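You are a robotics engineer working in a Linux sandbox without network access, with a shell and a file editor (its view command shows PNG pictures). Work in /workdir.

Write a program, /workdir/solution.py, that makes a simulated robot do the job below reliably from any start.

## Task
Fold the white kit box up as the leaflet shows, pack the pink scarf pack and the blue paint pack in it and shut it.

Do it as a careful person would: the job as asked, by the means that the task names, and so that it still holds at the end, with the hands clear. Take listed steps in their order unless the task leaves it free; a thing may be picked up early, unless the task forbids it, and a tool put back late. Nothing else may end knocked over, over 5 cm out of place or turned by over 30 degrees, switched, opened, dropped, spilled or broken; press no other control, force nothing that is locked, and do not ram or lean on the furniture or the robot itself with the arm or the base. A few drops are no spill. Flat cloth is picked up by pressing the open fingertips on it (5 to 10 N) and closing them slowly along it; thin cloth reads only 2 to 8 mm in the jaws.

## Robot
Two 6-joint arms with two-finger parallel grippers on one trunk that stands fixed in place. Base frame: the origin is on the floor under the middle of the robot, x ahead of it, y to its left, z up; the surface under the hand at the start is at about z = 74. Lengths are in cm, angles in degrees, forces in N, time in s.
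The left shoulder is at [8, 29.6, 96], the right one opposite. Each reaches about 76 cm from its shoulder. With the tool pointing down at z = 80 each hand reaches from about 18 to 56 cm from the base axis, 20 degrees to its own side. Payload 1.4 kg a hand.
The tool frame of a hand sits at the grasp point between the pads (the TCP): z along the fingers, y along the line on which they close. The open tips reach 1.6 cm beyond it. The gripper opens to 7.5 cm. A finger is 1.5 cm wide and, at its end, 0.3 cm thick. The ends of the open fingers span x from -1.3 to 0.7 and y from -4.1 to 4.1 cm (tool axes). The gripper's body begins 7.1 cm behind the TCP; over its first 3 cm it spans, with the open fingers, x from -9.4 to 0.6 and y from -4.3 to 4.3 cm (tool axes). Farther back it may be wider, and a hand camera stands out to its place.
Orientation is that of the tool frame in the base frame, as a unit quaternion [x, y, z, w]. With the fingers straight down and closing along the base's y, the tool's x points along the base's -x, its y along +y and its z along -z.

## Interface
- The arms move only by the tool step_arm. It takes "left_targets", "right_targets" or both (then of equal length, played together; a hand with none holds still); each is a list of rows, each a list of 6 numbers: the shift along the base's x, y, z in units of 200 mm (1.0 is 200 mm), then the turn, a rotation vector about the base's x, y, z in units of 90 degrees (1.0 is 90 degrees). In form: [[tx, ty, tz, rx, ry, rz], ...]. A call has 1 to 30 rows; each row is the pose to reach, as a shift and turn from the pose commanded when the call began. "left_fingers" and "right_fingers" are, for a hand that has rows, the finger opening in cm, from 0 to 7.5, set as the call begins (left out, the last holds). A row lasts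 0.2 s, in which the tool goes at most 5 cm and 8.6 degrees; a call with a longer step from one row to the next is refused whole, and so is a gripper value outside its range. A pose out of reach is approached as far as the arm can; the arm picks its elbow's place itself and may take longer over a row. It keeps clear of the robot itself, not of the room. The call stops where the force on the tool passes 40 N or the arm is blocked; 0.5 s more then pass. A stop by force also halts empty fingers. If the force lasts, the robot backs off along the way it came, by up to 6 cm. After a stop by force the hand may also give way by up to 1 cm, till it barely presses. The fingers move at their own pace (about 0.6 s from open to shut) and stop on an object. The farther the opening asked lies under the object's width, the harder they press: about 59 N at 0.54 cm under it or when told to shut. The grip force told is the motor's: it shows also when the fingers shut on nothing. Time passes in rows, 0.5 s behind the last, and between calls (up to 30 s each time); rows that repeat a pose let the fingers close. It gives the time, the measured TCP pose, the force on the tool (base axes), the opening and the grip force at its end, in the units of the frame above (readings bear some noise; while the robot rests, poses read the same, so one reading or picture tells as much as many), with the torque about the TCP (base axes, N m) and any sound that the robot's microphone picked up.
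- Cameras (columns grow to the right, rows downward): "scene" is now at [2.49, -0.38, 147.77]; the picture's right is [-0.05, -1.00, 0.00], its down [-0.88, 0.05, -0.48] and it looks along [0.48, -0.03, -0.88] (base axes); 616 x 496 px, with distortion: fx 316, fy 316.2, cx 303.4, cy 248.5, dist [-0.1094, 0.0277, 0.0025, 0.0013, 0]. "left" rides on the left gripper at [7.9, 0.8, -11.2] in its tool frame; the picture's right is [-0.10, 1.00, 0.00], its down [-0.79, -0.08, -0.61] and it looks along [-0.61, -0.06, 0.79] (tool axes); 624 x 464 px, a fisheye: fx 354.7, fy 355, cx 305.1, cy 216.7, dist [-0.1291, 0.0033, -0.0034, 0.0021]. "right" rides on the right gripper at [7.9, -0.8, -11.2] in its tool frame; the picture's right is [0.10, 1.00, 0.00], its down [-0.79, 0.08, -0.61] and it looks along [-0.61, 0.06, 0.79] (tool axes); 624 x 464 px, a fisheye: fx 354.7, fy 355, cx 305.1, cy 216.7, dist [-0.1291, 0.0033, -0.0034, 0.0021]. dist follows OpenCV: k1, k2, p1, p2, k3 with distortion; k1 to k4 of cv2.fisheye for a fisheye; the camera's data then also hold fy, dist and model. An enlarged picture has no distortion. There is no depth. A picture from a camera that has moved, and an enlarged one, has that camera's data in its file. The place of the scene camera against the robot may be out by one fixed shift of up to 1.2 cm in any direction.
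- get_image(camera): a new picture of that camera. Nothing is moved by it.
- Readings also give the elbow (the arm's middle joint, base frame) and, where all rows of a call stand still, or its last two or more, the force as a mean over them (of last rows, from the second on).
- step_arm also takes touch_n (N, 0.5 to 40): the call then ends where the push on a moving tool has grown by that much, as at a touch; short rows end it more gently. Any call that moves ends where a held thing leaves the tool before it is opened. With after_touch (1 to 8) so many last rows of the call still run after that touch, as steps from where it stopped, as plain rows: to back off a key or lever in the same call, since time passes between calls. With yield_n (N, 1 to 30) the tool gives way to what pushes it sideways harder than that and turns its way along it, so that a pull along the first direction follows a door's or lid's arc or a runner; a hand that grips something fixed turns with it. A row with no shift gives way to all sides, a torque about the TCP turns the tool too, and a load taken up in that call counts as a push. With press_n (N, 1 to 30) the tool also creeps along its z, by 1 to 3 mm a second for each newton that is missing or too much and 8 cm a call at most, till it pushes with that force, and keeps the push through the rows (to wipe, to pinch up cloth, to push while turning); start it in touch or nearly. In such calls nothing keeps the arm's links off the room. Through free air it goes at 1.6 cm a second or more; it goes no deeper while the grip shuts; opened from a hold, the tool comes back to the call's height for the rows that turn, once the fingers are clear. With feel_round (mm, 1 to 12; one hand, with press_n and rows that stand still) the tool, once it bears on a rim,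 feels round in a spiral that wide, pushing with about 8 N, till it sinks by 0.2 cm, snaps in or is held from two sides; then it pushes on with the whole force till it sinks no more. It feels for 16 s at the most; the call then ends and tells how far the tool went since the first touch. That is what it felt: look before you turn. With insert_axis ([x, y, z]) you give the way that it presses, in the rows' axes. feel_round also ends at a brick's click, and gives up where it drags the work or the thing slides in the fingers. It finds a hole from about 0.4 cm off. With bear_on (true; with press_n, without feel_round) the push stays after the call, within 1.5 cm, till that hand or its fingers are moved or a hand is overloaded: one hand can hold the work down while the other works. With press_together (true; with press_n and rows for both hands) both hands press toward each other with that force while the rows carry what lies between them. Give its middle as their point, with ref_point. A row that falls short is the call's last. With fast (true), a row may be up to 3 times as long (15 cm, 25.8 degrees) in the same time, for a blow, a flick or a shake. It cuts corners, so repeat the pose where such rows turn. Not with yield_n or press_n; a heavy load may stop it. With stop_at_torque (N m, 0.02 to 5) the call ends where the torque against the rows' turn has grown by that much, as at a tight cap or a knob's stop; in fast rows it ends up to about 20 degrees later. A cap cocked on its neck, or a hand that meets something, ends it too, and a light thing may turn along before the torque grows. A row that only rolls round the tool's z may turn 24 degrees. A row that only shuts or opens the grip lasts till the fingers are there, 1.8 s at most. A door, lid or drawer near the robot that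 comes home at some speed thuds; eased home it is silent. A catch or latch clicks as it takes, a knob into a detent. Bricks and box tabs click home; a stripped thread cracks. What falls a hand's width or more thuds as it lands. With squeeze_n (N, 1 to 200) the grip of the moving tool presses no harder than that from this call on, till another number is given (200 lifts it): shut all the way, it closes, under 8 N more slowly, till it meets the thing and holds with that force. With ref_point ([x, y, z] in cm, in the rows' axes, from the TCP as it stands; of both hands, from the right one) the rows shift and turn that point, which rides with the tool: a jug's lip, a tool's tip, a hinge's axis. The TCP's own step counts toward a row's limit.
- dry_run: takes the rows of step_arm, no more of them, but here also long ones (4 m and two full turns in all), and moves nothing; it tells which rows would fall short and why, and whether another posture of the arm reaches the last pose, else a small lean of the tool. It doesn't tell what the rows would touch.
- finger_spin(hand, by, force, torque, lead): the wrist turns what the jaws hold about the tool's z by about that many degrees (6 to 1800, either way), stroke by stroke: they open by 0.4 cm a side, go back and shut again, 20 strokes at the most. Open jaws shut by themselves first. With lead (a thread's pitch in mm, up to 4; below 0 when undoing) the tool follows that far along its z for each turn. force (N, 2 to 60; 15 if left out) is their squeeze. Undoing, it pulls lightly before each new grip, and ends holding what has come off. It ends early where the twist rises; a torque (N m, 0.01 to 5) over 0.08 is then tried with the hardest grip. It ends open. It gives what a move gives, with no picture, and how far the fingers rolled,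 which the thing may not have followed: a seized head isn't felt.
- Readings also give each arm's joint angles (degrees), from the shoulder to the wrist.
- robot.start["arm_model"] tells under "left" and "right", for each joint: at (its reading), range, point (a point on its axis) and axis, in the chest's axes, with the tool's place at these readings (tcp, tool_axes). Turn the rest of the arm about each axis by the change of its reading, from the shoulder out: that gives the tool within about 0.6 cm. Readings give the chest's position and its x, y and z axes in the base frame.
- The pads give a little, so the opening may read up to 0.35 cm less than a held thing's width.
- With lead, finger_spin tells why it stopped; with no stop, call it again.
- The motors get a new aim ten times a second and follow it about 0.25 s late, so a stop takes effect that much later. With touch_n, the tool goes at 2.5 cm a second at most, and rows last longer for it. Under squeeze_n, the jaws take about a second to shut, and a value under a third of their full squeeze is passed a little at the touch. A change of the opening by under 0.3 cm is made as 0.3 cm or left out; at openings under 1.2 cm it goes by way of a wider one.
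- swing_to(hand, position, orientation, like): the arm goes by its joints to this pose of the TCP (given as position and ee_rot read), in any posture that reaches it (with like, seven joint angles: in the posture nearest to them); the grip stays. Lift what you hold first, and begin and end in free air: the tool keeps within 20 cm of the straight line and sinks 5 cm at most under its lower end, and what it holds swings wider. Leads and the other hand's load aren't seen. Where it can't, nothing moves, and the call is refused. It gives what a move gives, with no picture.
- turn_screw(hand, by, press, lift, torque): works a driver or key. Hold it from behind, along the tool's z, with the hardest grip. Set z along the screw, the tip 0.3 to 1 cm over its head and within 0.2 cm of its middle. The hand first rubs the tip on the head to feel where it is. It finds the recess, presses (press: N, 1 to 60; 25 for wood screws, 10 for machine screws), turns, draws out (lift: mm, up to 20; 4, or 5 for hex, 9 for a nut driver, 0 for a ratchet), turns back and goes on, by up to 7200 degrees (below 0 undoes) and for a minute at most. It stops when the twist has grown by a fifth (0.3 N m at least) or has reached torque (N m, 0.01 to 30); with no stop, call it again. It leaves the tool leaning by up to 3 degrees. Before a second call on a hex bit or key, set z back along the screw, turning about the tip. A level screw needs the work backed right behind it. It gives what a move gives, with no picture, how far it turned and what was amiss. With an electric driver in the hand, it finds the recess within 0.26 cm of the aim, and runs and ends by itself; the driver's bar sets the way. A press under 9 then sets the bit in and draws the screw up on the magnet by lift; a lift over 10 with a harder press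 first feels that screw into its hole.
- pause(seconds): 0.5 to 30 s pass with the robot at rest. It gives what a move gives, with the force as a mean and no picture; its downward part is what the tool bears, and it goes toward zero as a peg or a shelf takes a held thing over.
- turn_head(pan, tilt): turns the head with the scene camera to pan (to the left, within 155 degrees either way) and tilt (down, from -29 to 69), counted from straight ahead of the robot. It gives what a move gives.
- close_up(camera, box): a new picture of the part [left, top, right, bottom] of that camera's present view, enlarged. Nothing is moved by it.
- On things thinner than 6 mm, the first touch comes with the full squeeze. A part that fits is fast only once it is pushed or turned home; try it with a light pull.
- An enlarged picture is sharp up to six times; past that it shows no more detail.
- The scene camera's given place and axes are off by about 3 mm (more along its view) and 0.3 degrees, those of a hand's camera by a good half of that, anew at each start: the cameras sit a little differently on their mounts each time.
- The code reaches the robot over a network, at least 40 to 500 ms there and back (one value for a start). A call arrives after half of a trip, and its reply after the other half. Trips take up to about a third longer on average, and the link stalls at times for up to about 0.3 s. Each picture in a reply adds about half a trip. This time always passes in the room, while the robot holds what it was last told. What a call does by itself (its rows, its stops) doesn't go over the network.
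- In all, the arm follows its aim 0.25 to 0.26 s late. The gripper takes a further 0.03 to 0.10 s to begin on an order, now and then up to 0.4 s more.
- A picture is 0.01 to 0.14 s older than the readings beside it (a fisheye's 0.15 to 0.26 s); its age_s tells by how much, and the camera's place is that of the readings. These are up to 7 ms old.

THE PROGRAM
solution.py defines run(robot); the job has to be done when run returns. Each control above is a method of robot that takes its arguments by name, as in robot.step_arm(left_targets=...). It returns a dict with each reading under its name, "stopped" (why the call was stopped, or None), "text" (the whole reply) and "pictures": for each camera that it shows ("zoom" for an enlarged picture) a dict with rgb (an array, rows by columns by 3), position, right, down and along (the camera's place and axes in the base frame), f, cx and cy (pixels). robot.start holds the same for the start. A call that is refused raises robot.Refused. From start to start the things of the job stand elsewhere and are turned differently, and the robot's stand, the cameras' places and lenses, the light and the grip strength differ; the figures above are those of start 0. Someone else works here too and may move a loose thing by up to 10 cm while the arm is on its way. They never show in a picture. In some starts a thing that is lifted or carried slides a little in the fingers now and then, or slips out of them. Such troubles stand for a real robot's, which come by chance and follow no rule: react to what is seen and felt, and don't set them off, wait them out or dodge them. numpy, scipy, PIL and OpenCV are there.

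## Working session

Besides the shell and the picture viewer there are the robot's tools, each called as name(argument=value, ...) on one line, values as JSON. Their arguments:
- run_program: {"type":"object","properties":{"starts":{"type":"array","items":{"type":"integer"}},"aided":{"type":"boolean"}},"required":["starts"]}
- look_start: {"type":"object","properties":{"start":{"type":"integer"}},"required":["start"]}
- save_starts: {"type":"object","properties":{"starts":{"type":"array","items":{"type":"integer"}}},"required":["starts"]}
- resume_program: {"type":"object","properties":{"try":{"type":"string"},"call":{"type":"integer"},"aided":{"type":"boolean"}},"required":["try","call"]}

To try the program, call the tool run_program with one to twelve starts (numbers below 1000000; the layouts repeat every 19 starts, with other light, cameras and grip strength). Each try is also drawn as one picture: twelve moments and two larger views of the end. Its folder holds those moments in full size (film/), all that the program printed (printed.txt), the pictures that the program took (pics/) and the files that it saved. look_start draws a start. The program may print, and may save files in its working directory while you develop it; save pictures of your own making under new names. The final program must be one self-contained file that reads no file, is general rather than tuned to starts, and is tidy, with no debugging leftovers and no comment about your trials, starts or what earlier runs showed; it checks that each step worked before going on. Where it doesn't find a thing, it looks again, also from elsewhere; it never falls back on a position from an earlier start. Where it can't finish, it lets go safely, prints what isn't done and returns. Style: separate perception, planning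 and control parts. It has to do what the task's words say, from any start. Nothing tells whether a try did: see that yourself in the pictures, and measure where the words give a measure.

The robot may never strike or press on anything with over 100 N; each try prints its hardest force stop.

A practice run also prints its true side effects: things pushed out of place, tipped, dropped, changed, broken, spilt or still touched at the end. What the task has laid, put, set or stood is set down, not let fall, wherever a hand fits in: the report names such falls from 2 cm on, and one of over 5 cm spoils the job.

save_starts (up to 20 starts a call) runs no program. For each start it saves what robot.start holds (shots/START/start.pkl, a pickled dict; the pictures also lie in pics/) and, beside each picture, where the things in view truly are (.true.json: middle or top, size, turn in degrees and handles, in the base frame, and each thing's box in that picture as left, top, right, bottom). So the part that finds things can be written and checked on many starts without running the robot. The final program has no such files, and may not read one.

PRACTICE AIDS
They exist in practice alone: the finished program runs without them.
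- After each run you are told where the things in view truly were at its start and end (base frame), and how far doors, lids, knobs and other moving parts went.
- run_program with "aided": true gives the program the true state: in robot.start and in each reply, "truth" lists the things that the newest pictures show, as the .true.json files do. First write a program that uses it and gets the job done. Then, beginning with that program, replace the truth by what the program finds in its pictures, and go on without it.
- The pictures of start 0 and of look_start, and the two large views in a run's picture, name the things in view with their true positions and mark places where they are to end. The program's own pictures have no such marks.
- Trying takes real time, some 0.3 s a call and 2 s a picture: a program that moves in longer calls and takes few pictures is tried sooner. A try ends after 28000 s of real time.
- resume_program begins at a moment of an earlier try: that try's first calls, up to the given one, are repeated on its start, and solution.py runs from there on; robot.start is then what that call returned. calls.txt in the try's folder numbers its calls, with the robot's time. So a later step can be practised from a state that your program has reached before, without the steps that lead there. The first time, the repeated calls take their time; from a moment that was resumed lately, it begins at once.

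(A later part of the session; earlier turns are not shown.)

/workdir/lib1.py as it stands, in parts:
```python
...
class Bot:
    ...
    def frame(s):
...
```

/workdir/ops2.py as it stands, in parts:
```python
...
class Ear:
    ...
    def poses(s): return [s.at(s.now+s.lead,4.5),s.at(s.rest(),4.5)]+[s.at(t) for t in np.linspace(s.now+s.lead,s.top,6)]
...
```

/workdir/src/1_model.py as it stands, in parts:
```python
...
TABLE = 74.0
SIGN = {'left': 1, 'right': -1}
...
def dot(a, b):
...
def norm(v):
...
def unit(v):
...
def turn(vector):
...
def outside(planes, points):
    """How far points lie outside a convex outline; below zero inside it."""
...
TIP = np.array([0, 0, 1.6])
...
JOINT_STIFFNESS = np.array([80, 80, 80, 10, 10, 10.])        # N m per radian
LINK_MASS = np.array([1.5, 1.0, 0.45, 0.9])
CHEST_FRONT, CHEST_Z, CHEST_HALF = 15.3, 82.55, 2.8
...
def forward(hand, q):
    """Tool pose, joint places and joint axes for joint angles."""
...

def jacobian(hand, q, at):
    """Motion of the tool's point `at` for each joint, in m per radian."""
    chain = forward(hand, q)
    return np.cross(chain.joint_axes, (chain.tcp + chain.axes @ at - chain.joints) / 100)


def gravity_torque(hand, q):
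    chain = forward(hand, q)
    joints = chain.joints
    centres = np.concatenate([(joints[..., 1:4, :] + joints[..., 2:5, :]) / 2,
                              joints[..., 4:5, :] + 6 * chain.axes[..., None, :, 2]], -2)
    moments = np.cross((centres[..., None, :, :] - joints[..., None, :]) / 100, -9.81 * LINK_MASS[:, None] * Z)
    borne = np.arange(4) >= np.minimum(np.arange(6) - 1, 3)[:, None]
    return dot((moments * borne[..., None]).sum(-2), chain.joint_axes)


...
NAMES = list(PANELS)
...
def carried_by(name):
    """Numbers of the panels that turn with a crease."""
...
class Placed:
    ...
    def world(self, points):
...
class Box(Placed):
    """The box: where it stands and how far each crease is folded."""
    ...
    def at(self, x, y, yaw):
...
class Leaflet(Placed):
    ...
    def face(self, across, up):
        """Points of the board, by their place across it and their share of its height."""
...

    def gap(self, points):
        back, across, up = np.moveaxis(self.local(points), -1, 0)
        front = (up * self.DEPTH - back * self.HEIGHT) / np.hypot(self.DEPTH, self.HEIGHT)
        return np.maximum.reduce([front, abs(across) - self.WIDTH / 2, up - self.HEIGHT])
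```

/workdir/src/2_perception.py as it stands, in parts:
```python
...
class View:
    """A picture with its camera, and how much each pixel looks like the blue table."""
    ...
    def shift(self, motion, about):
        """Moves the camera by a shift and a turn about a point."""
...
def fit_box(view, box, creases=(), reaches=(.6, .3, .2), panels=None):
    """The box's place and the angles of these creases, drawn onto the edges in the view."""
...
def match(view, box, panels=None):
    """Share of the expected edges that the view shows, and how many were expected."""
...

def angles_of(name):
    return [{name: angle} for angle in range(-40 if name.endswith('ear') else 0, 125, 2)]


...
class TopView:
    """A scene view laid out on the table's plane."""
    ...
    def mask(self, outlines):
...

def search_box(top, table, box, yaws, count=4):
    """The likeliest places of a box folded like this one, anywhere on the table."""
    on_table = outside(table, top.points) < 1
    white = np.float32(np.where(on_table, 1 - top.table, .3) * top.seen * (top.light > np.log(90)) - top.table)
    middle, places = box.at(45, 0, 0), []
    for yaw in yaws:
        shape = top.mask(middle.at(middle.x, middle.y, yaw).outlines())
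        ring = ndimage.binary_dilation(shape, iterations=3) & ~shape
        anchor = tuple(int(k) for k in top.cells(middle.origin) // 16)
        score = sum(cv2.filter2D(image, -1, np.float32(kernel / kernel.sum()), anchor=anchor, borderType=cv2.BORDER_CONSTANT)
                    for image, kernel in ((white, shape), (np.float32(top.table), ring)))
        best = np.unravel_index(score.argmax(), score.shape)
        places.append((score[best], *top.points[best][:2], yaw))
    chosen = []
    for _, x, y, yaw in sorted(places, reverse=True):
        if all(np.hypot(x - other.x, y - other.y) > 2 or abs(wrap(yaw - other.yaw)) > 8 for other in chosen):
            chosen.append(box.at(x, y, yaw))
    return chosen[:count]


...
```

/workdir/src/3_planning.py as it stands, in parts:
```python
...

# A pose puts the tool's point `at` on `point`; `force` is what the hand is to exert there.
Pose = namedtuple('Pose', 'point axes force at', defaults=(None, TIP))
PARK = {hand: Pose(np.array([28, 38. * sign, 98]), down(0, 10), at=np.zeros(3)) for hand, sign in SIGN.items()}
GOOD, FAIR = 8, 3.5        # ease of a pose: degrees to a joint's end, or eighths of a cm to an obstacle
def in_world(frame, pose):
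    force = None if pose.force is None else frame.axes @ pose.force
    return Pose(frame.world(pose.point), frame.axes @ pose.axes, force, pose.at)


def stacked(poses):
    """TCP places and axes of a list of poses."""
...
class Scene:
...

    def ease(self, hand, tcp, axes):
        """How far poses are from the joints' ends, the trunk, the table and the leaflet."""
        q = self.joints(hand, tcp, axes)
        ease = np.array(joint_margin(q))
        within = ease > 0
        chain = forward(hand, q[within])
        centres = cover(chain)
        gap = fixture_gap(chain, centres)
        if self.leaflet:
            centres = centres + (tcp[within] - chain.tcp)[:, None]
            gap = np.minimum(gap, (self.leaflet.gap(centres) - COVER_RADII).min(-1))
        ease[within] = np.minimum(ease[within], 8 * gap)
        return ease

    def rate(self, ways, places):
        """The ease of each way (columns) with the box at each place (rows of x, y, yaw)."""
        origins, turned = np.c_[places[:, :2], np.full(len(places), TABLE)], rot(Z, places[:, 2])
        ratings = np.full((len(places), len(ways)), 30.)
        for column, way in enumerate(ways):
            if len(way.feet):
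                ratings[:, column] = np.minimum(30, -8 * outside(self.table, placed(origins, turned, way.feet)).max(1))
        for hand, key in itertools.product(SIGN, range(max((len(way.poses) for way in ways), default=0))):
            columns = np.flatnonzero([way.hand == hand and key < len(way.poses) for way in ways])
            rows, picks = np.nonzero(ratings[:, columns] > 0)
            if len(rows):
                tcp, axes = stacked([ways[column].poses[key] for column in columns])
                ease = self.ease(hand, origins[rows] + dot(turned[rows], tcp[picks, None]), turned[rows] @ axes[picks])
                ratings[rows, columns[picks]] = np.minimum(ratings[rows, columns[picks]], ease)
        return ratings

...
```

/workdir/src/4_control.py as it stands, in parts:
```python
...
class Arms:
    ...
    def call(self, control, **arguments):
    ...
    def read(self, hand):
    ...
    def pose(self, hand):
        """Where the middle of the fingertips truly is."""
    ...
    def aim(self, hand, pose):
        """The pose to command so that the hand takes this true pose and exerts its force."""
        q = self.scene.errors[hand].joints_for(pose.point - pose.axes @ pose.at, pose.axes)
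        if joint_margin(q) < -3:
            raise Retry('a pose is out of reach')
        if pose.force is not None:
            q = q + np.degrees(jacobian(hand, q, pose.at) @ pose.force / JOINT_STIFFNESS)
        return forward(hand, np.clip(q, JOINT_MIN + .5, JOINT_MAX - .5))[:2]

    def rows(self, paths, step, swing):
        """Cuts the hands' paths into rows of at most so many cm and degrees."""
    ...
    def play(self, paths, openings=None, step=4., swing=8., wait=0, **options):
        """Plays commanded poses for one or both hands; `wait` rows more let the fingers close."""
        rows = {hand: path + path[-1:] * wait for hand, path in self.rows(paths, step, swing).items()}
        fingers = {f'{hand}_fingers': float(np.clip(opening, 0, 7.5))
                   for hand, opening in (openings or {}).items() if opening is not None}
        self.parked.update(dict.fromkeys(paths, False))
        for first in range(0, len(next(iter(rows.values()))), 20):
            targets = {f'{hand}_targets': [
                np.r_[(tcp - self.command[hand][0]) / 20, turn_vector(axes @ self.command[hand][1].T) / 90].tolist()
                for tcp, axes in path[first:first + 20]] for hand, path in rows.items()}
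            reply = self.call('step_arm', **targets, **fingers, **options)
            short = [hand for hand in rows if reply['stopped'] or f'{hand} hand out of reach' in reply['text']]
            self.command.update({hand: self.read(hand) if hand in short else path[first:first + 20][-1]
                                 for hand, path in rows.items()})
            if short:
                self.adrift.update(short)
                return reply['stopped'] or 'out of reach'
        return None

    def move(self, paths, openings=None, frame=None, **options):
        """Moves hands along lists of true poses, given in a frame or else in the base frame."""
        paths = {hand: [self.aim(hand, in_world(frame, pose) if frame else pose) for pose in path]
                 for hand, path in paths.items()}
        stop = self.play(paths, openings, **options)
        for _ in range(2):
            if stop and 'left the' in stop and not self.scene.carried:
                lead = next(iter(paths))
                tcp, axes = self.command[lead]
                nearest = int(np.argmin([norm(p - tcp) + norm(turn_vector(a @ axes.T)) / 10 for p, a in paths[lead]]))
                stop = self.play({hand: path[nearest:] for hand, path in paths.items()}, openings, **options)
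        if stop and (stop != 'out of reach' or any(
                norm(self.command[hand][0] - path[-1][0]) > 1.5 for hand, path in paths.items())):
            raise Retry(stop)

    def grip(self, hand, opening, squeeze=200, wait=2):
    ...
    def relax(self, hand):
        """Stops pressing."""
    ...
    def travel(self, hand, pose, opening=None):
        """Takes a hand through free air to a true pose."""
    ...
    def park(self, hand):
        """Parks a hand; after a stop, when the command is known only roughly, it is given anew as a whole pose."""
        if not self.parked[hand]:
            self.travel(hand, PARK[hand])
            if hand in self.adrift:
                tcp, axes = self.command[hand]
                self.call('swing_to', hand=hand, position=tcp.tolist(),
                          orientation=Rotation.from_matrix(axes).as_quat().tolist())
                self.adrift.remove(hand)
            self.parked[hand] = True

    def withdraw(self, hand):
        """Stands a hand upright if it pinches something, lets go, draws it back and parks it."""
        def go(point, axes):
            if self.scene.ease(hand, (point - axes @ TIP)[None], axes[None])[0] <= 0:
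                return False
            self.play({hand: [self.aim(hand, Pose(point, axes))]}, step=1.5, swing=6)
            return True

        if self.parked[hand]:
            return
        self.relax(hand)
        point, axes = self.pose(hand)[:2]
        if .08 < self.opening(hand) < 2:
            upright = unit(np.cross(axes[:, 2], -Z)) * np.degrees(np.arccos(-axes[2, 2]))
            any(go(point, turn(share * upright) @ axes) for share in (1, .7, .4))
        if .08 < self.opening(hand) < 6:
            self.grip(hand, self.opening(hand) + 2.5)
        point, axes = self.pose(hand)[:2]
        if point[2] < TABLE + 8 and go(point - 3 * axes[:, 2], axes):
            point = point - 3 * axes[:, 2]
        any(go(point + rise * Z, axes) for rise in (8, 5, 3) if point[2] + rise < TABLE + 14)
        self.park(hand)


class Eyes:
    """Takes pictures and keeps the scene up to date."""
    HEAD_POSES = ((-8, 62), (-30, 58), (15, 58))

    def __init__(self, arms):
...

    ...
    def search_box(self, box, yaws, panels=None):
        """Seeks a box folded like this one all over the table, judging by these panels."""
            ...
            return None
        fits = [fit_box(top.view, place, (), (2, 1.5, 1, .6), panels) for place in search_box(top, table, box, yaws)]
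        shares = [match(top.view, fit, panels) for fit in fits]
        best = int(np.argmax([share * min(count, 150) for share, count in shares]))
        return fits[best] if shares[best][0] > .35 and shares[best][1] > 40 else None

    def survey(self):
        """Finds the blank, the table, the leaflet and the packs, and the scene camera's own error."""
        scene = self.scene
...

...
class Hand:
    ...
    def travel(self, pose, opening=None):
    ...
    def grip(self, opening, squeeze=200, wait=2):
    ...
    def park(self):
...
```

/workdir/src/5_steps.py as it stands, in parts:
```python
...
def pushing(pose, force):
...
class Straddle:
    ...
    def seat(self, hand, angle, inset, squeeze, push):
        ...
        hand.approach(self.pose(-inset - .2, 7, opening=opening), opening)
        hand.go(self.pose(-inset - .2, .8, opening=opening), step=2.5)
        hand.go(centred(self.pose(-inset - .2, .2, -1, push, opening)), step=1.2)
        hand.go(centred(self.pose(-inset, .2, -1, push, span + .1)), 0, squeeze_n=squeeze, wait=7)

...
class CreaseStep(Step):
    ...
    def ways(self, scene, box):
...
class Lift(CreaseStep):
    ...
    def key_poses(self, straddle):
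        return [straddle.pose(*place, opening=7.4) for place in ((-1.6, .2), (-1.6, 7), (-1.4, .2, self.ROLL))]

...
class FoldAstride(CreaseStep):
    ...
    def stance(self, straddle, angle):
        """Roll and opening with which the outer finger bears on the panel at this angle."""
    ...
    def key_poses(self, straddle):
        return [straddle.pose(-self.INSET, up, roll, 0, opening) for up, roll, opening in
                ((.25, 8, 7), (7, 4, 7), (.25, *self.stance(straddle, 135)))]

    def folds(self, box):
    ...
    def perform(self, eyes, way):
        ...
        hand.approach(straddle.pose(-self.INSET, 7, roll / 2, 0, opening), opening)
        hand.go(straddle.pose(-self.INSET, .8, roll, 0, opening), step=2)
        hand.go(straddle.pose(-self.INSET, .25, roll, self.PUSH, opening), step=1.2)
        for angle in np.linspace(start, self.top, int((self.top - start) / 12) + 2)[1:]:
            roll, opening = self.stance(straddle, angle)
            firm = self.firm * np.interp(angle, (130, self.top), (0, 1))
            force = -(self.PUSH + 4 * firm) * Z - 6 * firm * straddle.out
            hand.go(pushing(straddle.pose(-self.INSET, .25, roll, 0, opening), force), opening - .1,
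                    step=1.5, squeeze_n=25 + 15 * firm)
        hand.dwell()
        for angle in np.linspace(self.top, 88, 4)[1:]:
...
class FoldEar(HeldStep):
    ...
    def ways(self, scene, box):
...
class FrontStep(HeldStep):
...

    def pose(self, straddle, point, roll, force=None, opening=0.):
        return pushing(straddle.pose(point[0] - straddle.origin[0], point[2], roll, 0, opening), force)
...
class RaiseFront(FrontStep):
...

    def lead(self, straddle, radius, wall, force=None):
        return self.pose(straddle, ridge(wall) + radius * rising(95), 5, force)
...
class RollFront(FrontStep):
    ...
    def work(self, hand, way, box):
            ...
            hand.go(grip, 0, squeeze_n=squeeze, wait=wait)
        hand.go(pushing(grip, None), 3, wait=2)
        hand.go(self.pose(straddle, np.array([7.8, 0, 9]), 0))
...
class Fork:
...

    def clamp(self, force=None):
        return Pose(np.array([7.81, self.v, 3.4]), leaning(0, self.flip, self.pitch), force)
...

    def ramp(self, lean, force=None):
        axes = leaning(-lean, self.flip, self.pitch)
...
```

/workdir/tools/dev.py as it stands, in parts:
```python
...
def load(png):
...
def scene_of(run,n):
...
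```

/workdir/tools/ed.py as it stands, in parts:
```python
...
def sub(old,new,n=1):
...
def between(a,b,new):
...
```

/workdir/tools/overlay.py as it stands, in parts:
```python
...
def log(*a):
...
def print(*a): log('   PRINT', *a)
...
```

```bash
cd /workdir; cat > /tmp/e.py <<'EOF'
exec(open('/workdir/tools/ed.py').read())
between('def jacobian(hand, q, at):','def gravity_torque','''def give(hand, q, force, at=TIP):
    """How far the joints give when the tool's point `at` exerts a force, and how far the TCP then lags."""
    chain = forward(hand, q)
    levers = np.cross(chain.joint_axes, ((chain.tcp + chain.axes @ at)[..., None, :] - chain.joints) / 100)
    angles = np.degrees(dot(levers, force[..., None, :]) / JOINT_STIFFNESS)
    return angles, norm(forward(hand, q + angles).tcp - chain.tcp)


''')
sub('''LINK_MASS =''','''MOST_LAG = 13.5                                              # cm that the TCP may be behind its command
LINK_MASS =''')
sub('''            q = q + np.degrees(jacobian(hand, q, pose.at) @ pose.force / JOINT_STIFFNESS)
''','''            angles, lag = give(hand, q, pose.force, pose.at)
            q = q + angles * MOST_LAG / max(lag, MOST_LAG)
''')
sub('''    def ease(self, hand, tcp, axes):
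        """How far poses are from the joints' ends, the trunk, the table and the leaflet."""''',
'''    def ease(self, hand, tcp, axes, forces=None):
        """How far poses are from the joints' ends, the trunk, the table, the leaflet and being too soft."""''')
sub('''        ease[within] = np.minimum(ease[within], 8 * gap)
''','''        ease[within] = np.minimum(ease[within], 8 * gap)
        if forces is not None and forces.any():
            ease[within] = np.minimum(ease[within], GOOD + 2 + MOST_LAG - give(hand, q[within], forces[within])[1])
''')
sub('''                tcp, axes = stacked([ways[column].poses[key] for column in columns])
                ease = self.ease(hand, origins[rows] + dot(turned[rows], tcp[picks, None]), turned[rows] @ axes[picks])
''','''                poses = [ways[column].poses[key] for column in columns]
                (tcp, axes), forces = stacked(poses), np.array([pose.force for pose in poses])
                ease = self.ease(hand, origins[rows] + dot(turned[rows], tcp[picks, None]), turned[rows] @ axes[picks],
                                 dot(turned[rows], forces[picks, None]))
''')
sub("""Pose = namedtuple('Pose', 'point axes force at', defaults=(None, TIP))""","""Pose = namedtuple('Pose', 'point axes force at', defaults=(NO_FORCE, TIP))""")
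sub("""# A pose puts""","""NO_FORCE = np.zeros(3)
# A pose puts""")
sub('''    force = None if pose.force is None else frame.axes @ pose.force
    return Pose(frame.world(pose.point), frame.axes @ pose.axes, force, pose.at)''','''    return Pose(frame.world(pose.point), frame.axes @ pose.axes, frame.axes @ pose.force, pose.at)''')
sub('''        if pose.force is not None:
            angles, lag = give(hand, q, pose.force, pose.at)
            q = q + angles * MOST_LAG / max(lag, MOST_LAG)
''','''        angles, lag = give(hand, q, pose.force, pose.at)
        q = q + angles * MOST_LAG / max(lag, MOST_LAG)
''')
sub('''def ease(self, hand, tcp, axes, forces=None):''','''def ease(self, hand, tcp, axes, forces=NO_FORCE):''')
sub('''        if forces is not None and forces.any():''','''        if forces.any():''')
sub('''roll, force=None, opening=0.):''','''roll, force=NO_FORCE, opening=0.):''')
sub('''wall, force=None):''','''wall, force=NO_FORCE):''')
sub('''def clamp(self, force=None):''','''def clamp(self, force=NO_FORCE):''')
sub('''def ramp(self, lean, force=None):''','''def ramp(self, lean, force=NO_FORCE):''')
sub('''pushing(grip, None)''','''pushing(grip, NO_FORCE)''')
sub('''        return [straddle.pose(*place, opening=7.4) for place in ((-1.6, .2), (-1.6, 7), (-1.4, .2, self.ROLL))]''',
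'''        return [straddle.pose(*place, opening=7.4) for place in ((-1.6, .2), (-1.6, 7), (-1.4, .2, self.ROLL, 15))]''')
sub('''        return [straddle.pose(-self.INSET, up, roll, 0, opening) for up, roll, opening in
                ((.25, 8, 7), (7, 4, 7), (.25, *self.stance(straddle, 135)))]
''','''        return [straddle.pose(-self.INSET, .25, 8, 0, 7), straddle.pose(-self.INSET, 7, 4, 0, 7),
                self.bearing(straddle, 135, self.firm)]

    def bearing(self, straddle, angle, firm):
        roll, opening = self.stance(straddle, angle)
        return pushing(straddle.pose(-self.INSET, .25, roll, 0, opening), -(self.PUSH + 4 * firm) * Z - 6 * firm * straddle.out)
''')
sub('''        hand.go(straddle.pose(-self.INSET, .8, roll, 0, opening), step=2)
''','''        hand.go(straddle.pose(-self.INSET, 1.2, roll, 0, opening), step=2)
        hand.go(straddle.pose(-self.INSET, .1, roll, 0, opening), step=.5, wait=1)
''')
sub('''            roll, opening = self.stance(straddle, angle)
            firm = self.firm * np.interp(angle, (130, self.top), (0, 1))
            force = -(self.PUSH + 4 * firm) * Z - 6 * firm * straddle.out
            hand.go(pushing(straddle.pose(-self.INSET, .25, roll, 0, opening), force), opening - .1,
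                    step=1.5, squeeze_n=25 + 15 * firm)
''','''            firm = self.firm * np.interp(angle, (130, self.top), (0, 1))
            hand.go(self.bearing(straddle, angle, firm), self.stance(straddle, angle)[1] - .1, step=1.5, squeeze_n=25 + 15 * firm)
''')
sub('''        hand.go(self.pose(-inset - .2, .8, opening=opening), step=2.5)
''','''        hand.go(self.pose(-inset - .2, 1.2, opening=opening), step=2.5)
        hand.go(self.pose(-inset - .2, 0, opening=opening), step=.5, wait=1)
''')
between('''        """Stands a hand upright if it pinches''','''

class Eyes''','''        """Lets go, stands the hand upright about its fingertips, lifts it and parks it."""
        def go(point, axes):
            if self.scene.ease(hand, (point - axes @ TIP)[None], axes[None])[0] <= 0:
                return False
            self.play({hand: [self.aim(hand, Pose(point, axes))]}, step=1.5, swing=6)
            return True

        if self.parked[hand]:
            return
        self.relax(hand)
        if .08 < self.opening(hand) < 6:
            self.grip(hand, self.opening(hand) + 2.5)
        point, axes = self.pose(hand)[:2]
        upright = unit(np.cross(axes[:, 2], -Z)) * np.degrees(np.arccos(np.clip(-axes[2, 2], -1, 1)))
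        if point[2] < TABLE + 8:
            any(go(point + 1.5 * Z, turn(share * upright) @ axes) for share in (1, .7, .4))
        point, axes = self.pose(hand)[:2]
        any(go(point + rise * Z, axes) for rise in (8, 5, 3) if point[2] + rise < TABLE + 14)
        self.park(hand)
''')
sub('''def search_box(top, table, box, yaws, count=4):
    """The likeliest places of a box folded like this one, anywhere on the table."""
    on_table = outside(table, top.points) < 1
    white = np.float32(np.where(on_table, 1 - top.table, .3) * top.seen * (top.light > np.log(90)) - top.table)
''','''def search_box(top, table, box, yaws, leaflet, count=6):
    """The likeliest places of a box folded like this one, anywhere on the table."""
    on_table = outside(table, top.points) < 1
    bright = top.seen & (top.light > np.log(90)) & ~top.mask([leaflet.outline()] if leaflet else [])
    white = np.float32(np.where(on_table, 1 - top.table, .3) * bright - top.table)
''')
sub('''    def gap(self, points):
        back, across''','''    def outline(self):
        return self.world(self.face(np.array([-.5, .5, .5, -.5]) * self.WIDTH, np.array([0, 0, 1, 1])))

    def gap(self, points):
        back, across''')
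sub('''        fits = [fit_box(top.view, place, (), (2, 1.5, 1, .6), panels) for place in search_box(top, table, box, yaws)]
''','''        fits = [fit_box(top.view, place, (), (2, 1.5, 1, .6), panels)
                for place in search_box(top, table, box, yaws, self.scene.leaflet)]
''')
EOF
python3 /tmp/e.py; grep -n "jacobian\|force is None\|force=None" src/*.py tools/overlay.py
cat > /tmp/a.py <<'EOF'
exec(open('/workdir/tools/dev.py').read())
for run,tb in (('068_start16',(22,9.9,84)),('069_start16',(29.6,7,69))):
    l=pickle.load(open(f'runs/{run}/looks.pkl','rb'))[-1];box=Box(*l['before']);s=scene_of(run,max(pickle.load(open(f'runs/{run}/states.pkl','rb'))))
    steady=[k for k in range(len(NAMES)) if k not in carried_by('left side')]
    f=sorted(glob.glob(f'runs/{run}/pics/*_scene.png'))[-3];v=View(load(f),l['arms'],l['white']);v.shift(l['correction'],v.position);top=TopView(v)
    print(box.x,box.y,box.yaw,box['left side'])
    for b in search_box(top,s.table,box,np.arange(box.yaw-60,box.yaw+61,4),s.leaflet)+[box.at(*tb)]:
        g=fit_box(v,b,(),(2,1.5,1,.6),steady);print(np.array([b.x,b.y,b.yaw]),np.array([g.x,g.y,g.yaw]),match(v,g,steady),match(v,g))
EOF
python3 /tmp/a.py; cat tools/overlay.py
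```

```text
36.85217157264955 4.276878822362625 61.9877203047527 23.66264453070414
[21.5   9.5  85.99] [22.34  9.77 83.61] (np.float64(0.9391348065739721), 74) (np.float64(-0.051794875745057326), 161)
[25.    9.5  77.99] [24.96  9.61 77.08] (np.float64(0.7464150253912596), 111) (np.float64(-0.25251792404646267), 264)
[21.5   9.5  97.99] [25.71  9.4  85.45] (np.float64(-0.10845626260265451), 250) (np.float64(-0.4884496250344033), 435)
[27.5   9.   69.99] [25.88  9.44 74.92] (np.float64(0.2997546163391175), 149) (np.float64(-0.3992066655591378), 328)
[22.5  -1.5  65.99] [22.09 -2.27 67.04] (np.float64(-0.5412632109623677), 133) (np.float64(-0.6104162032774516), 256)
[ 20.     6.5  109.99] [ 21.46   5.91 107.58] (np.float64(-0.7473895272229368), 282) (np.float64(-0.7411167110313341), 362)
[22.   9.9 84. ] [22.35  9.77 83.59] (np.float64(0.9390254922314022), 74) (np.float64(-0.05249590030462881), 161)
34.747369080511945 4.810689198987787 63.651331420991156 83.03801279694684
[30.5   7.   67.65] [31.7   6.24 64.  ] (np.float64(0.6710193909370327), 150) (np.float64(-0.020045221814495372), 301)
[30.5   9.5  79.65] [32.48 10.62 76.5 ] (np.float64(-0.1084442042252318), 222) (np.float64(-0.29806414860383296), 375)
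[33.    5.5  59.65] [31.75  6.25 63.96] (np.float64(0.6764660522262369), 151) (np.float64(-0.023274665814801237), 304)
[30.   10.5  91.65] [31.34 10.7  82.5 ] (np.float64(-0.49301687697138336), 182) (np.float64(-0.4323731882870045), 301)
[31.    2.5  51.65] [30.99  2.1  50.49] (np.float64(-0.3135483665243301), 149) (np.float64(-0.5170438598819628), 288)
[27.   10.5  99.65] [29.03 10.61 93.84] (np.float64(-0.6776608913032234), 186) (np.float64(-0.5856119277050537), 231)
[29.6  7.  69. ] [29.87  6.76 68.64] (np.float64(0.9509789231326742), 96) (np.float64(0.9570406240326955), 182)


# ---- development overlay
import pickle, time, traceback, base64
np.set_printoptions(precision=2, suppress=True, linewidth=200)
LOG = []
def log(*a):
    LOG.append(' '.join(str(x) for x in a))
    open('log.txt', 'a').write(LOG[-1] + '\n')
TRUE = {}
def tname(n): return n.replace('white kit box ', '').replace('lid flap', 'flap').replace('lid wing', 'wing')
def short(n): return ''.join(w[0] for w in n.split()).upper()
def fmt(x, n=1): return '(' + ' '.join(f'{v:.{n}f}' for v in x) + ')'
def note(reply):
    for t in reply.get('truth') or []:
        TRUE[tname(t['name'])] = dict(t, call=DEV['n'])
DEV = dict(n=0, t=time.time(), old={}, job=None, trace=False)
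_call = Arms.call
def call(self, control, **k):
    r = _call(self, control, **k); DEV['n'] += 1; note(r)
    if r.get('stopped'): log(f"   [{DEV['n']}] STOP", r['stopped'][:70])
    for l in r['text'].splitlines():
        if l.startswith('heard') or 'out of reach' in l: log(f"   [{DEV['n']}] !!", l[:100])
    if control == 'step_arm' and DEV['trace'] and self.scene.box:
        for h in SIGN:
            if h + '_targets' in k and len(k[h + '_targets']) < 20:
                b = self.scene.box; p = self.pose(h); q = self.joints(h); qc = inverse(h, *DEV['cmd'][h]) if 'cmd' in DEV else q
                w = self.opening(h); t = [b.local(p.point + s * w / 2 * p.axes[:, 1]) for s in (-1, 1)]
                A = {n: v['now'] for n, v in sorted(TRUE.items()) if 'now' in v}
                ch = {n: v for n, v in A.items() if abs(v - DEV['old'].get(n, 0)) > 1.5}; DEV['old'].update(ch)
                tb = TRUE.get('white kit box')
                log(f"      [{DEV['n']}] {h[0]}", fmt(t[0]) + fmt(t[1]) if w > .6 else fmt((t[0] + t[1]) / 2) + f'w{w:.2f}',
                    'F', fmt(np.array(r[h + '_contact_force']) @ b.axes, 0),
                    'box ' + fmt(b.local(np.array(tb['centre']))) + f" {wrap(tb['yaw'] - 90 - b.yaw):.0f}" if tb else '',
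                    ' '.join(f'{short(n)}={v:.0f}' for n, v in ch.items()))
    return r
Arms.call = call
def report(job, tag):
    b = job.scene.box; tb = TRUE.get('white kit box'); s = f"[{DEV['n']}] {time.time() - DEV['t']:.0f}s {tag}: at {fmt([b.x, b.y, b.yaw])}"
    if tb: s += f" err {fmt([b.x - tb['centre'][0], b.y - tb['centre'][1], wrap(b.yaw + 90 - tb['yaw'])])}"
    for n in NAMES[1:]:
        t = TRUE.get(n, {}).get('now'); key = 'rep' + n; old = DEV.get(key, (0, 0))
        if abs(b[n] - old[0]) > 2.5 or t is not None and (abs(t - old[1]) > 2.5 or abs(t - b[n]) > 6 and TRUE[n]['call'] > DEV['n'] - 2):
            s += f" {short(n)}={b[n]:.0f}" + (f"/{t:.0f}" if t is not None else ''); DEV[key] = (b[n], t or 0)
    log(s)
def dump(job):
    s = job.scene; P = lambda p: (p.x, p.y, p.yaw)
    return dict(n=DEV['n'], box=(*P(s.box), s.box.angles), table=s.table, leaflet=s.leaflet and P(s.leaflet), locked=s.locked,
                packs={n: (*P(p), p.floor) for n, p in s.packs.items()}, packed={n: (*P(p), p.floor) for n, p in s.packed.items()},
                errors={h: vars(e) for h, e in s.errors.items()}, correction=job.eyes.correction, white=job.eyes.white,
                heard=job.arms.heard, tries=dict(job.tries), true=dict(TRUE))
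def restore(job, d):
    s = job.scene; s.box = Box(*d['box']); s.table = d['table']; s.leaflet = d['leaflet'] and Leaflet(*d['leaflet']); s.locked = d['locked']
    s.packs = {n: Pack(n, *v) for n, v in d['packs'].items()}; s.packed = {n: Pack(n, *v) for n, v in d['packed'].items()}
    for h in SIGN: vars(s.errors[h]).update(d['errors'][h])
    job.eyes.correction, job.eyes.white, job.arms.heard = d['correction'], d['white'], d['heard']
    job.arms.parked = dict.fromkeys(SIGN, True); DEV['n'] = d['n']; TRUE.update(d['true'])
STATES = {}
def save(job):
    STATES[DEV['n']] = pickle.loads(pickle.dumps(dump(job))); pickle.dump(STATES, open('states.pkl', 'wb'))
_attempt = Job.attempt
def attempt(self, step, way):
    save(self)
    if CONFIG.get('stop') and CONFIG['stop'] in str(step) or sum(self.tries.values()) > CONFIG.get('steps', 999): raise Trouble('dev stop')
    s = getattr(way, 'straddle', None)
    info = {k: v for k, v in vars(way).items() if k in ('flip', 'pitch', 'lead', 'v', 'grasp')}
    if s: info = dict(flip=s.flip, pitch=s.pitch, at=fmt(s.origin[:2]))
    if hasattr(way, 'path'): info = dict(to=fmt(way.path[-1]), grip=fmt(way.poses[0].point), w=way.opening)
    h = way.helper
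    log(f"[{DEV['n']}] {time.time() - DEV['t']:.0f}s > {step} {way.hand} e{way.ease:.0f} c{way.cost:.0f}", ' '.join(f'{k}={v}' for k, v in info.items()),
        (f"| {vars(h.fork)}" if hasattr(h, 'fork') else f"| hold {fmt(h.poses[0].point[:2], 0)}") + f' e{h.ease:.0f} c{h.cost:.0f}' if h else '')
    DEV['trace'] = True
    try: _attempt(self, step, way)
    finally: DEV['trace'] = False
    report(self, '   =')
    if CONFIG.get('cheat'):
        s = self.scene
        s.box = s.box.folded({n: TRUE[n]['now'] for n in NAMES[1:] if n in TRUE and not (s.locked and n in LOCKED)})
Job.attempt = attempt
LOOKS = []
_look = Eyes.look
def look(self, box, doubts=()):
    zoom, views = self.zoom, []
    self.zoom = lambda *a, **k: views.append(zoom(*a, **k)) or views[-1]
    try: _look(self, box, doubts)
    finally:
        del self.zoom
        b = self.scene.box
        LOOKS.append(dict(n=DEV['n'], hashes=[int(v.picture['rgb'].sum()) for v in views], before=(box.x, box.y, box.yaw, box.angles), doubts=doubts,
                          after=(b.x, b.y, b.yaw, b.angles), true=dict(TRUE), arms=views[-1].arms, correction=self.correction,
                          white=self.white['scene'], locked=self.scene.locked))
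        pickle.dump(LOOKS, open('looks.pkl', 'wb'))
Eyes.look = look
_prepare = Job.prepare
def prepare(self):
    DEV['job'] = self
    if CONFIG.get('state'):
        restore(self, pickle.loads(base64.b64decode(CONFIG['state']))); self.eyes.whole()
        if CONFIG.get('look'): self.eyes.look(self.scene.box)
    else: _prepare(self)
    report(self, 'prepared'); s = self.scene
    for n, p in [('leaflet', s.leaflet)] + list(s.packs.items()):
        t = next((v for k, v in TRUE.items() if n in k), None)
        log('  ', n, p and fmt([p.x, p.y, p.yaw]), t and (t.get('centre'), t.get('yaw')))
Job.prepare = prepare
_fit_arm = fit_arm
def fit_arm(hand, sightings):
    e, m = _fit_arm(hand, sightings)
    if len(sightings) > 7: log('   cal', hand, len(sightings), 'misfit', fmt(m), 'off', fmt(e.offset), 'shift', fmt(e.shift, 2))
    return e, m
def print(*a): log('   PRINT', *a)
_run = run
def run(robot):
    import builtins
    note(robot.start)
    try: _run(robot)
    except Exception: log(traceback.format_exc()[-1200:])
    if DEV['job'] and DEV['job'].scene.box: save(DEV['job'])
    builtins.print('\n'.join(l[:200] for l in LOG if not l.startswith('      '))[-CONFIG.get('tail', 600):])
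```

```bash
cd /workdir; cat > /tmp/e.py <<'EOF'
exec(open('/workdir/tools/ed.py').read())
between('''        fits = [fit_box(top.view, place, (), (2, 1.5, 1, .6), panels)
''','''
    def survey''','''        places, best = search_box(top, table, box, yaws, self.scene.leaflet), None
        for _ in range(2):
            fits = [fit_box(top.view, place, (), (2, 1.5, 1, .6), panels) for place in places]
            best = max(fits, key=lambda fit: certainty(top.view, fit, panels))
            places = [best] + [box.at(best.x + x, best.y + y, best.yaw + yaw)
                               for x, y, yaw in itertools.product((-2, 2), (-1.5, 1.5), (-5, 5))]
        return best if certainty(top.view, best, panels) > .25 else None
''')
sub('''def angles_of(name):''','''def certainty(view, box, panels=None):
    share, count = match(view, box, panels)
    return share - 10 / max(count, 1)


def angles_of(name):''')
EOF
python3 /tmp/e.py; sed -n '/^def match/,/^class TopView/p' src/2_perception.py; python3 tools/build.py dev resume=069_start16:174 steps=14 tail=10
```

```text
def match(view, box, panels=None):
    """Share of the expected edges that the view shows, and how many were expected."""
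    edges = Edges(view, box, panels)
    if not len(edges.points):
        return 0., 0
    agreement = edges.agreement(.15)
    telling = edges.expected() | (abs(agreement) > .3)
    return agreement[telling].sum() / (edges.weight[telling].sum() + 1e-9), int(telling.sum())


def certainty(view, box, panels=None):
    share, count = match(view, box, panels)
    return share - 10 / max(count, 1)


def angles_of(name):
    return [{name: angle} for angle in range(-40 if name.endswith('ear') else 0, 125, 2)]


def front_angles(walls, curls, shares=(.3, .7)):
    """Sets of angles of the front wall's three creases; the upper one takes such a share of the curl."""
    tops = [(both, np.clip(share * both, both - 105, 90)) for both, share in itertools.product(curls, shares)]
    return [{'front wall': wall, 'wall top': top, 'inner wall': both - top} for wall in walls for both, top in tops]


def scan_creases(view, box, candidates, margin=0.):
    """The box with the best supported of these sets of angles, if that beats its own by the margin."""
    panels = sorted({k for name in candidates[0] for k in carried_by(name)})
    boxes = [box] + [box.folded(angles) for angles in candidates]
    scores = np.array([Edges(view, other, panels).agreement(.12).sum() for other in boxes])
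    scores[0] += margin
    return boxes[scores.argmax()]


# ------------------------------------------------------------------------- things on the table

class TopView:
```

resume_program(try="069_start16", call=174, aided=true)

```text
start 16: the program ran to its end; ended at 762 s after 232 calls; force stops 0; side effects: none; picture: runs/070_start16/film.png
truly, at the start (base frame, cm): white kit box middle [40.0, -0.3, 74.1], turned 141.0 degrees; pink scarf pack middle [65.1, -1.8, 75.0], turned 87.0 degrees; white kit box inside top [39.9, -0.4, 74.3], turned 141.0 degrees; blue paint pack middle [65.9, 16.3, 74.9], turned -165.0 degrees; white kit box back wall middle [33.3, -8.7, 74.1], turned to -0.0 degrees (shut 90.0, open 0.0); white kit box right front ear middle [38.0, 15.1, 74.1], turned to -0.0 degrees (shut 90.0, open 0.0); white kit box lid middle [26.9, -16.6, 74.1], turned to 0.0 degrees (shut 90.0, open 0.0); white kit box right back ear middle [24.6, -1.6, 74.1], turned to 0.0 degrees (shut 90.0, open 0.0); white kit box right side middle [31.2, 6.7, 74.1], turned to 0.0 degrees (shut 90.0, open 0.0); white kit box left back ear middle [42.0, -15.7, 74.1], turned to 0.0 degrees (shut 90.0, open 0.0); white kit box right lid wing middle [18.7, -10.5, 74.1], turned to 0.0 degrees (shut 90.0, open 0.0); white kit box left lid wing middle [34.6, -23.3, 74.1], turned to 0.0 degrees (shut 90.0, open 0.0); white kit box front wall middle [46.7, 8.0, 74.1], turned to -0.0 degrees (shut 90.0, open 0.0); white kit box wall top middle [48.5, 10.3, 74.1], turned to -0.0 degrees (shut 90.0, open 0.0); white kit box inner wall middle [50.3, 12.5, 74.1], turned to -0.0 degrees (shut 90.0, open 0.0); white kit box lid flap middle [20.8, -24.2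, 74.1], turned to 0.0 degrees (shut 90.0, open 0.0)
truly, at the end (base frame, cm): white kit box middle [37.3, 0.7, 74.1], turned 154.0 degrees; pink scarf pack middle [65.1, -1.8, 75.0], turned 87.0 degrees; white kit box inside top [37.2, 0.6, 74.3], turned 154.0 degrees; blue paint pack middle [65.9, 16.3, 74.9], turned -165.0 degrees; white kit box lid flap middle [24.1, -27.0, 74.2], turned to 0.5 degrees (shut 90.0, open 0.0); kit box leaflet middle [49.0, -30.0, 87.3], turned -132.0 degrees; white kit box left lid wing middle [37.3, -22.8, 74.2], turned to 0.3 degrees (shut 90.0, open 0.0); white kit box lid middle [28.3, -18.2, 74.1], turned to -0.0 degrees (shut 90.0, open 0.0); white kit box right lid wing middle [19.0, -14.1, 74.2], turned to 0.6 degrees (shut 90.0, open 0.0); white kit box inner wall middle [43.7, 14.2, 77.8], turned to 38.3 degrees (shut 90.0, open 0.0); white kit box right front ear middle [35.4, 10.4, 76.9], turned to 87.6 degrees (shut 90.0, open 0.0); white kit box wall top middle [43.1, 12.9, 75.5], turned to 10.0 degrees (shut 90.0, open 0.0); white kit box left back ear middle [39.4, -9.1, 77.0], turned to 87.9 degrees (shut 90.0, open 0.0); white kit box back wall middle [32.7, -9.0, 74.1], turned to 0.0 degrees (shut 90.0, open 0.0); white kit box front wall middle [41.9, 10.3, 74.7], turned to 13.4 degrees (shut 90.0, open 0.0); white kit box right side middle [29.3, 4.5, 76.7], turned to 86.4 degrees (shut 90.0, open 0.0)
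truly, parts that move: white kit box back wall turns from 90 (shut) to 0 (open) degrees: -0 at the start, -3.8 to 3.9 on the way, 0 at the end; white kit box right front ear turns from 90 (shut) to 0 (open) degrees: -0 at the start, -8.5 to 149.1 on the way, 87.6 at the end; white kit box lid turns from 90 (shut) to 0 (open) degrees: 0 at the start, -0.5 to 3.6 on the way, -0 at the end; white kit box right back ear turns from 90 (shut) to 0 (open) degrees: 0 at the start, -8.4 to 148.8 on the way, 87.3 at the end; white kit box right side turns from 90 (shut) to 0 (open) degrees: 0 at the start, 0 to 90 on the way, 86.4 at the end; white kit box left back ear turns from 90 (shut) to 0 (open) degrees: 0 at the start, -27.9 to 149.8 on the way, 87.9 at the end; white kit box right lid wing turns from 90 (shut) to 0 (open) degrees: 0 at the start, 0 to 0.8 on the way, 0.6 at the end; white kit box left lid wing turns from 90 (shut) to 0 (open) degrees: 0 at the start, 0 to 0.3 on the way, 0.3 at the end
d the flap
```

```bash
cd /workdir; python3 tools/lg.py 070_start16
```

```text
== 070_start16
=> @(36 4 62) RS=85 RFE=-8 RBE=-8 LS=80
175 crease L side R e12 c3 f-1 p0 => LS=87 LFE=-11 LBE=-11
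194 R front ear in L e30 c0 f1 p0 l0 | hold (-21 -6) e30 c2 => RFE=61
210 L front ear in L e16 c4 f-1 p0 l0 | hold (-21 -6) e30 c2 => LFE=61
227 L back ear in R e30 c4 f-1 p0 l0 | hold (12 0) e30 c2 => LBE=61
243 crease L back ear L e30 c7 f-1 p15 l0 | hold (-26 -6) e21 c4 => LBE=89
259 slide box L e23 c0 to=(40.0 6.0 61.7) grip=(0.0 8.8 2.9) w=3.5 => @(40 6 61)
269 R back ear in L e30 c12 f1 p0 l40 | hold (-26 -6) e22 c2 => RBE=61
286 crease R back ear L e30 c0 f1 p0 l0 | hold (-26 -6) e21 c2 => RBE=88
302 lift inner wall L e17 c5 f1 p5 => WT=8 IW=17/10
314 crease R front ear L e30 c0 f1 p0 l0 | hold (-26 -6) e29 c2 => IW=17/10 RFE=88
330 crease L front ear L e30 c7 f-1 p15 l0 | hold (-26 -6) e30 c2 => IW=17/10 LFE=88
346 raise front wall L e24 c0 f1 p0 | hold (-3 -2) e30 c9 !STOP[356] the held thing left the tool; t => @(39 5 62) FW=11/14 WT=36/10 IW=16/38
367 raise front wall L e24 c0 f1 p0 | hold (-3 -2) e30 c9 !reach[row 6: the arm would meet the other] !! out of reach => @(37 1 63) FW=13 WT=15/10 IW=35/38 LFE=77
387 crease L front ear L e30 c7 f-1 p15 l0 | hold (-16 -6) e30 c2 !reach[row 13: the arm would meet the oth] !! out of reach => LS=83 LFE=88 !! dev stop. Not done: raise the front wall, roll the front wall over, p
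```

```bash
cd /workdir; python3 tools/lg.py 070_start16 t 346;python3 tools/lg.py 070_start16 t 367;python3 tools/lg.py 070_start16 t 387; grep -n "meet" runs/070_start16/log.txt runs/070_start16/calls.txt | cut -c1-300
```

```text
[346] 215s > raise the front wall left e24 c0 flip=1 pitch=0 at=(13.3 1.8) | hold (-3 -2) e30 c9
 [347] r (-2.8 -2.0 8.4)w0.00 F (-1 0 2) box (0.2 0.2 0.2) -0 
 [349] r (-2.8 -2.0 0.3)w0.00 F (-3 1 3) box (0.2 0.2 0.1) -0 
 [350] r (-3.0 -1.8 0.1)w0.00 F (2 -1 12) box (0.2 0.2 0.1) -0 
 [351] l (12.3 2.0 7.1)(18.9 1.9 7.1) F (-2 6 1) box (0.2 0.2 0.1) -0 
 [352] l (12.3 1.7 1.6)(18.9 1.7 1.5) F (1 1 1) box (0.2 0.2 0.1) -0 
 [353] l (12.3 1.8 0.3)(18.9 1.7 0.2) F (2 -1 0) box (0.2 0.2 0.1) -0 
 [354] l (12.3 1.9 -0.0)(18.9 1.8 -0.2) F (0 3 7) box (0.2 0.2 0.1) -0 
 [355] l (13.6 1.8 0.0)(18.1 1.8 -0.0) F (1 2 10) box (0.2 0.2 0.1) -0 IW=15 WT=6
 [356] STOP stopped in row 2 (left hand): the held thing left the tool; the comman
 [356] l (15.3 1.6 3.2)w0.21 F (-1 3 10) box (1.4 -0.2 0.2) 1 IW=71 WT=17
 [357] l (14.7 1.5 3.2)w0.21 F (2 0 11) box (1.4 -0.2 0.2) 1 IW=75
 [358] l (11.0 1.8 6.2)w0.21 F (7 6 -0) box (-0.6 -0.1 0.2) 2 FW=29 IW=54 WT=19
 [360] l (11.9 1.6 5.5)w0.21 F (-0 -1 2) box (-0.8 -0.2 0.2) 1 FW=22 IW=58
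 [361] l (9.8 1.8 5.0)(13.8 1.8 5.5) F (0 0 1) box (-0.9 -0.1 0.2) 1 FW=18 IW=45 WT=12
 [362] l (9.7 2.1 8.7)(13.7 2.1 9.1) F (0 0 -2) box (-0.9 -0.1 0.2) 1 FW=14 IW=38 WT=10
 [363] l (22.3 24.4 19.8)(25.8 26.3 19.9) F (3 -4 3) box (-0.9 -0.1 0.2) 1 
 [365] r (2.8 -3.4 12.4)w0.00 F (-0 -0 -1) box (-0.9 -0.1 0.2) 1 
 [366] r (-37.9 -12.6 26.9)w0.00 F (1 -3 3) box (-0.9 -0.1 0.2) 1 
[367] 241s =: at (39.2 4.6 62.3) err (0.0 -0.2 0.3) FW=11/14 WT=36/10 IW=16/38
[367] 241s > raise the front wall left e24 c0 flip=1 pitch=0 at=(13.3 1.8) | hold (-3 -2) e30 c9
 [368] r (2.9 -3.4 13.0)w0.00 F (-6 2 -1) box (0.2 0.1 0.2) -0 
 [370] r (3.0 -3.5 4.8)w0.00 F (-1 -1 2) box (0.2 0.1 0.2) -0 
 [371] r (2.9 -3.4 3.7)w0.00 F (6 -3 -2) box (0.2 0.1 0.2) -0 
 [372] l (12.7 1.9 7.3)(17.2 1.9 7.3) F (-2 9 0) box (0.2 0.1 0.2) -0 
 [373] l (12.7 1.6 2.4)(17.2 1.6 2.4) F (0 0 2) box (0.2 0.1 0.2) -0 
 [374] l (13.4 1.8 2.5)w0.21 F (1 -3 1) box (0.0 0.2 0.2) 1 FW=12 IW=61 WT=17
 [375] !! left hand out of reach, approached as far as the arm can: row 6 (row 6: the arm would meet the other
 [375] l (9.5 1.8 7.1)w0.21 F (1 -1 -2) box (-3.1 0.2 2.1) 1 BW=4 FW=18 IW=52 L=4 WT=15
 PRINT raise the front wall: out of reach; looking again
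 [376] l (9.5 1.8 7.1)w0.21 F (1 -1 -2) box (-3.1 0.2 2.1) 1 
 [377] l (8.1 1.9 7.2)(10.8 1.9 7.4) F (1 0 -1) box (-4.2 0.2 0.1) 1 BW=0 FW=13 IW=38 LFE=86 L=-0 WT=10
 [378] l (8.0 1.9 8.8)(10.7 1.9 8.8) F (-0 1 -0) box (-4.2 0.2 0.1) 1 
 [379] !! left hand out of reach, approached as far as the arm can: row 3 (row 3: the arm would meet the other
 [379] l (7.9 2.0 11.9)(10.6 2.0 11.9) F (1 -0 -1) box (-4.2 0.2 0.1) 1 
 [380] l (23.4 24.5 22.7)(25.8 25.7 22.8) F (-1 -1 -1) box (-4.2 0.2 0.1) 1 
 [382] r (8.6 -5.0 8.1)w0.00 F (-6 1 -1) box (-4.1 0.1 0.1) 1 LFE=77 LS=86
 [383] r (14.4 -6.7 17.4)w0.00 F (2 0 -1) box (-4.1 0.1 0.1) 1 
 [384] r (-37.0 -11.6 26.9)w0.00 F (-1 5 -3) box (-4.1 0.1 0.1) 1 
[387] 262s =: at (37.2 0.9 62.9) err (-0.0 -0.1 -0.1) FW=14/13 WT=15/10 IW=35/38 LFE=77/77
[387] 262s > crease the left front ear left e30 c7 flip=-1 pitch=15 lead=0 | hold (-16 -6) e30 c2
 [388] r (-10.0 -7.4 12.9)w0.00 F (1 -1 3) box (0.1 0.0 0.1) 0 
 [390] r (-10.0 -7.3 4.7)w0.00 F (-2 0 2) box (0.1 0.0 0.1) 0 
 [391] r (-6.8 -6.8 6.5)w0.00 F (-3 1 0) box (0.1 0.0 0.1) 0 
 [392] l (6.8 -3.7 7.5)(10.7 -4.6 7.5) F (0 5 1) box (0.1 0.0 0.1) 0 
 [393] l (6.9 -4.0 3.2)(10.8 -4.9 3.2) F (0 1 0) box (0.1 0.0 0.1) 0 
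 [394] l (8.7 -4.4 3.1)w0.21 F (0 -1 0) box (0.2 0.1 0.2) 0 
 [395] !! left hand out of reach, approached as far as the arm can: row 13 (row 13: the arm would meet the oth
 [395] l (5.7 -4.9 3.0)w0.21 F (2 7 1) box (0.4 -0.0 0.4) 2 LFE=121
 PRINT crease the left front ear: out of reach; looking again
 [396] !! right hand out of reach, approached as far as the arm can: row 4 (row 4: the arm would meet the othe
 [396] r (-4.2 -7.4 8.5)w0.00 F (-1 1 -0) box (0.4 -0.1 0.4) 2 
 [397] !! right hand out of reach, approached as far as the arm can: row 1 (row 1: the arm would meet the othe
 [397] r (-4.1 -7.5 8.6)w0.00 F (-1 1 -1) box (0.4 -0.0 0.4) 2 
 [398] r (-38.6 -9.7 22.2)w0.00 F (2 -1 0) box (0.4 -0.0 0.4) 2 
 [400] l (5.7 -4.9 3.1)w0.23 F (1 2 -0) box (0.4 -0.0 0.4) 2 
 [401] l (4.6 -5.8 3.1)(6.9 -4.3 3.1) F (0 -0 0) box (0.4 -0.0 0.2) 2 LFE=108
 [402] l (4.3 -5.7 4.6)(6.6 -4.2 4.6) F (1 7 0) box (-0.1 -0.2 0.1) 1 LFE=104 LS=83
 [403] l (4.2 -5.7 12.5)(6.5 -4.2 12.4) F (-0 7 -1) box (-0.1 -0.2 0.1) 1 LFE=88
 [404] l (27.5 24.2 22.4)(29.9 25.4 22.4) F (1 -3 2) box (-0.1 -0.2 0.1) 1 
[406] 281s =: at (37.3 0.5 64.5) err (0.0 -0.2 0.5) LS=84/83 LFE=90/88
runs/070_start16/log.txt:192:   [375] !! left hand out of reach, approached as far as the arm can: row 6 (row 6: the arm would meet the other
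runs/070_start16/log.txt:198:   [379] !! left hand out of reach, approached as far as the arm can: row 3 (row 3: the arm would meet the other
runs/070_start16/log.txt:212:   [395] !! left hand out of reach, approached as far as the arm can: row 13 (row 13: the arm would meet the oth
runs/070_start16/log.txt:215:   [396] !! right hand out of reach, approached as far as the arm can: row 4 (row 4: the arm would meet the othe
runs/070_start16/log.txt:217:   [397] !! right hand out of reach, approached as far as the arm can: row 1 (row 1: the arm would meet the othe
```

```bash
cd /workdir; grep -n "^35[5-8]" runs/070_start16/calls.txt | cut -c1-400; grep -rh "left the tool" runs/*/printed.txt runs/*/log.txt 2>/dev/null | awk '{print length, $0}' | sort -n | tail -3 | cut -c1-700; ls runs/070_start16 | head -20
```

```text
355:355 668.0 s step_arm
356:356 668.9 s step_arm
357:357 670.5 s step_arm
358:358 672.4 s step_arm
163 [49] STOP left p [31.43 -9.01 78.99] p-cmd [0.19 0.73 0.15] stopped in row 18 (left hand): the held thing left the tool; the commanded pose is now the measured one
165 [16] STOP left p [31.93 -9.02 78.15] p-cmd [-0.29 -1.73  0.55] stopped in row 2 (left hand): the held thing left the tool; the commanded pose is now the measured one
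166 [23] STOP left p [30.38  4.22 78.18] p-cmd [ 0.04 -0.12 -0.19] stopped in row 19 (left hand): the held thing left the tool; the commanded pose is now the measured one
calls.txt
film
film.png
log.txt
looks.pkl
pics
printed.txt
solution.py
states.pkl
```

```bash
cd /workdir; cat > /tmp/e.py <<'EOF'
exec(open('/workdir/tools/ed.py').read())
between('''            short = [hand for hand in rows if''','''            if short:''','''            short = [hand for hand in SIGN if reply['stopped'] or f'{hand} hand out of reach' in reply['text']]
            self.command.update({hand: path[first:first + 20][-1] for hand, path in rows.items()})
            self.command.update({hand: self.read(hand) for hand in short})
''')
sub('''        stop = self.play(paths, openings, **options)
        for _ in range(2):
            if stop and 'left the' in stop and not self.scene.carried:
''','''        holding = {hand: [self.command[hand]] for hand in SIGN if hand not in paths and not self.parked[hand]}
        stop = self.play(paths, openings, **options)
        for _ in range(2):
            if stop and 'left the' in stop and not self.scene.carried:        # a panel has turned in the fingers
                if holding:
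                    self.play(holding, step=2)
''')
between('''        if not self.parked[hand]:
            self.travel(hand, PARK[hand])''','''    def withdraw''','''        if not self.parked[hand]:
            self.travel(hand, PARK[hand])
            self.parked[hand] = True
        if hand in self.adrift:
            tcp, axes = self.command[hand]
            self.call('swing_to', hand=hand, position=tcp.tolist(), orientation=Rotation.from_matrix(axes).as_quat().tolist())
            self.adrift.remove(hand)

''')
sub('''        if self.parked[hand]:
            return
        self.relax(hand)''','''        if self.parked[hand]:
            return self.park(hand)
        self.relax(hand)''')
EOF
python3 /tmp/e.py; python3 tools/build.py dev resume=070_start16:346 steps=8 tail=10
```

```text
(no output)
```

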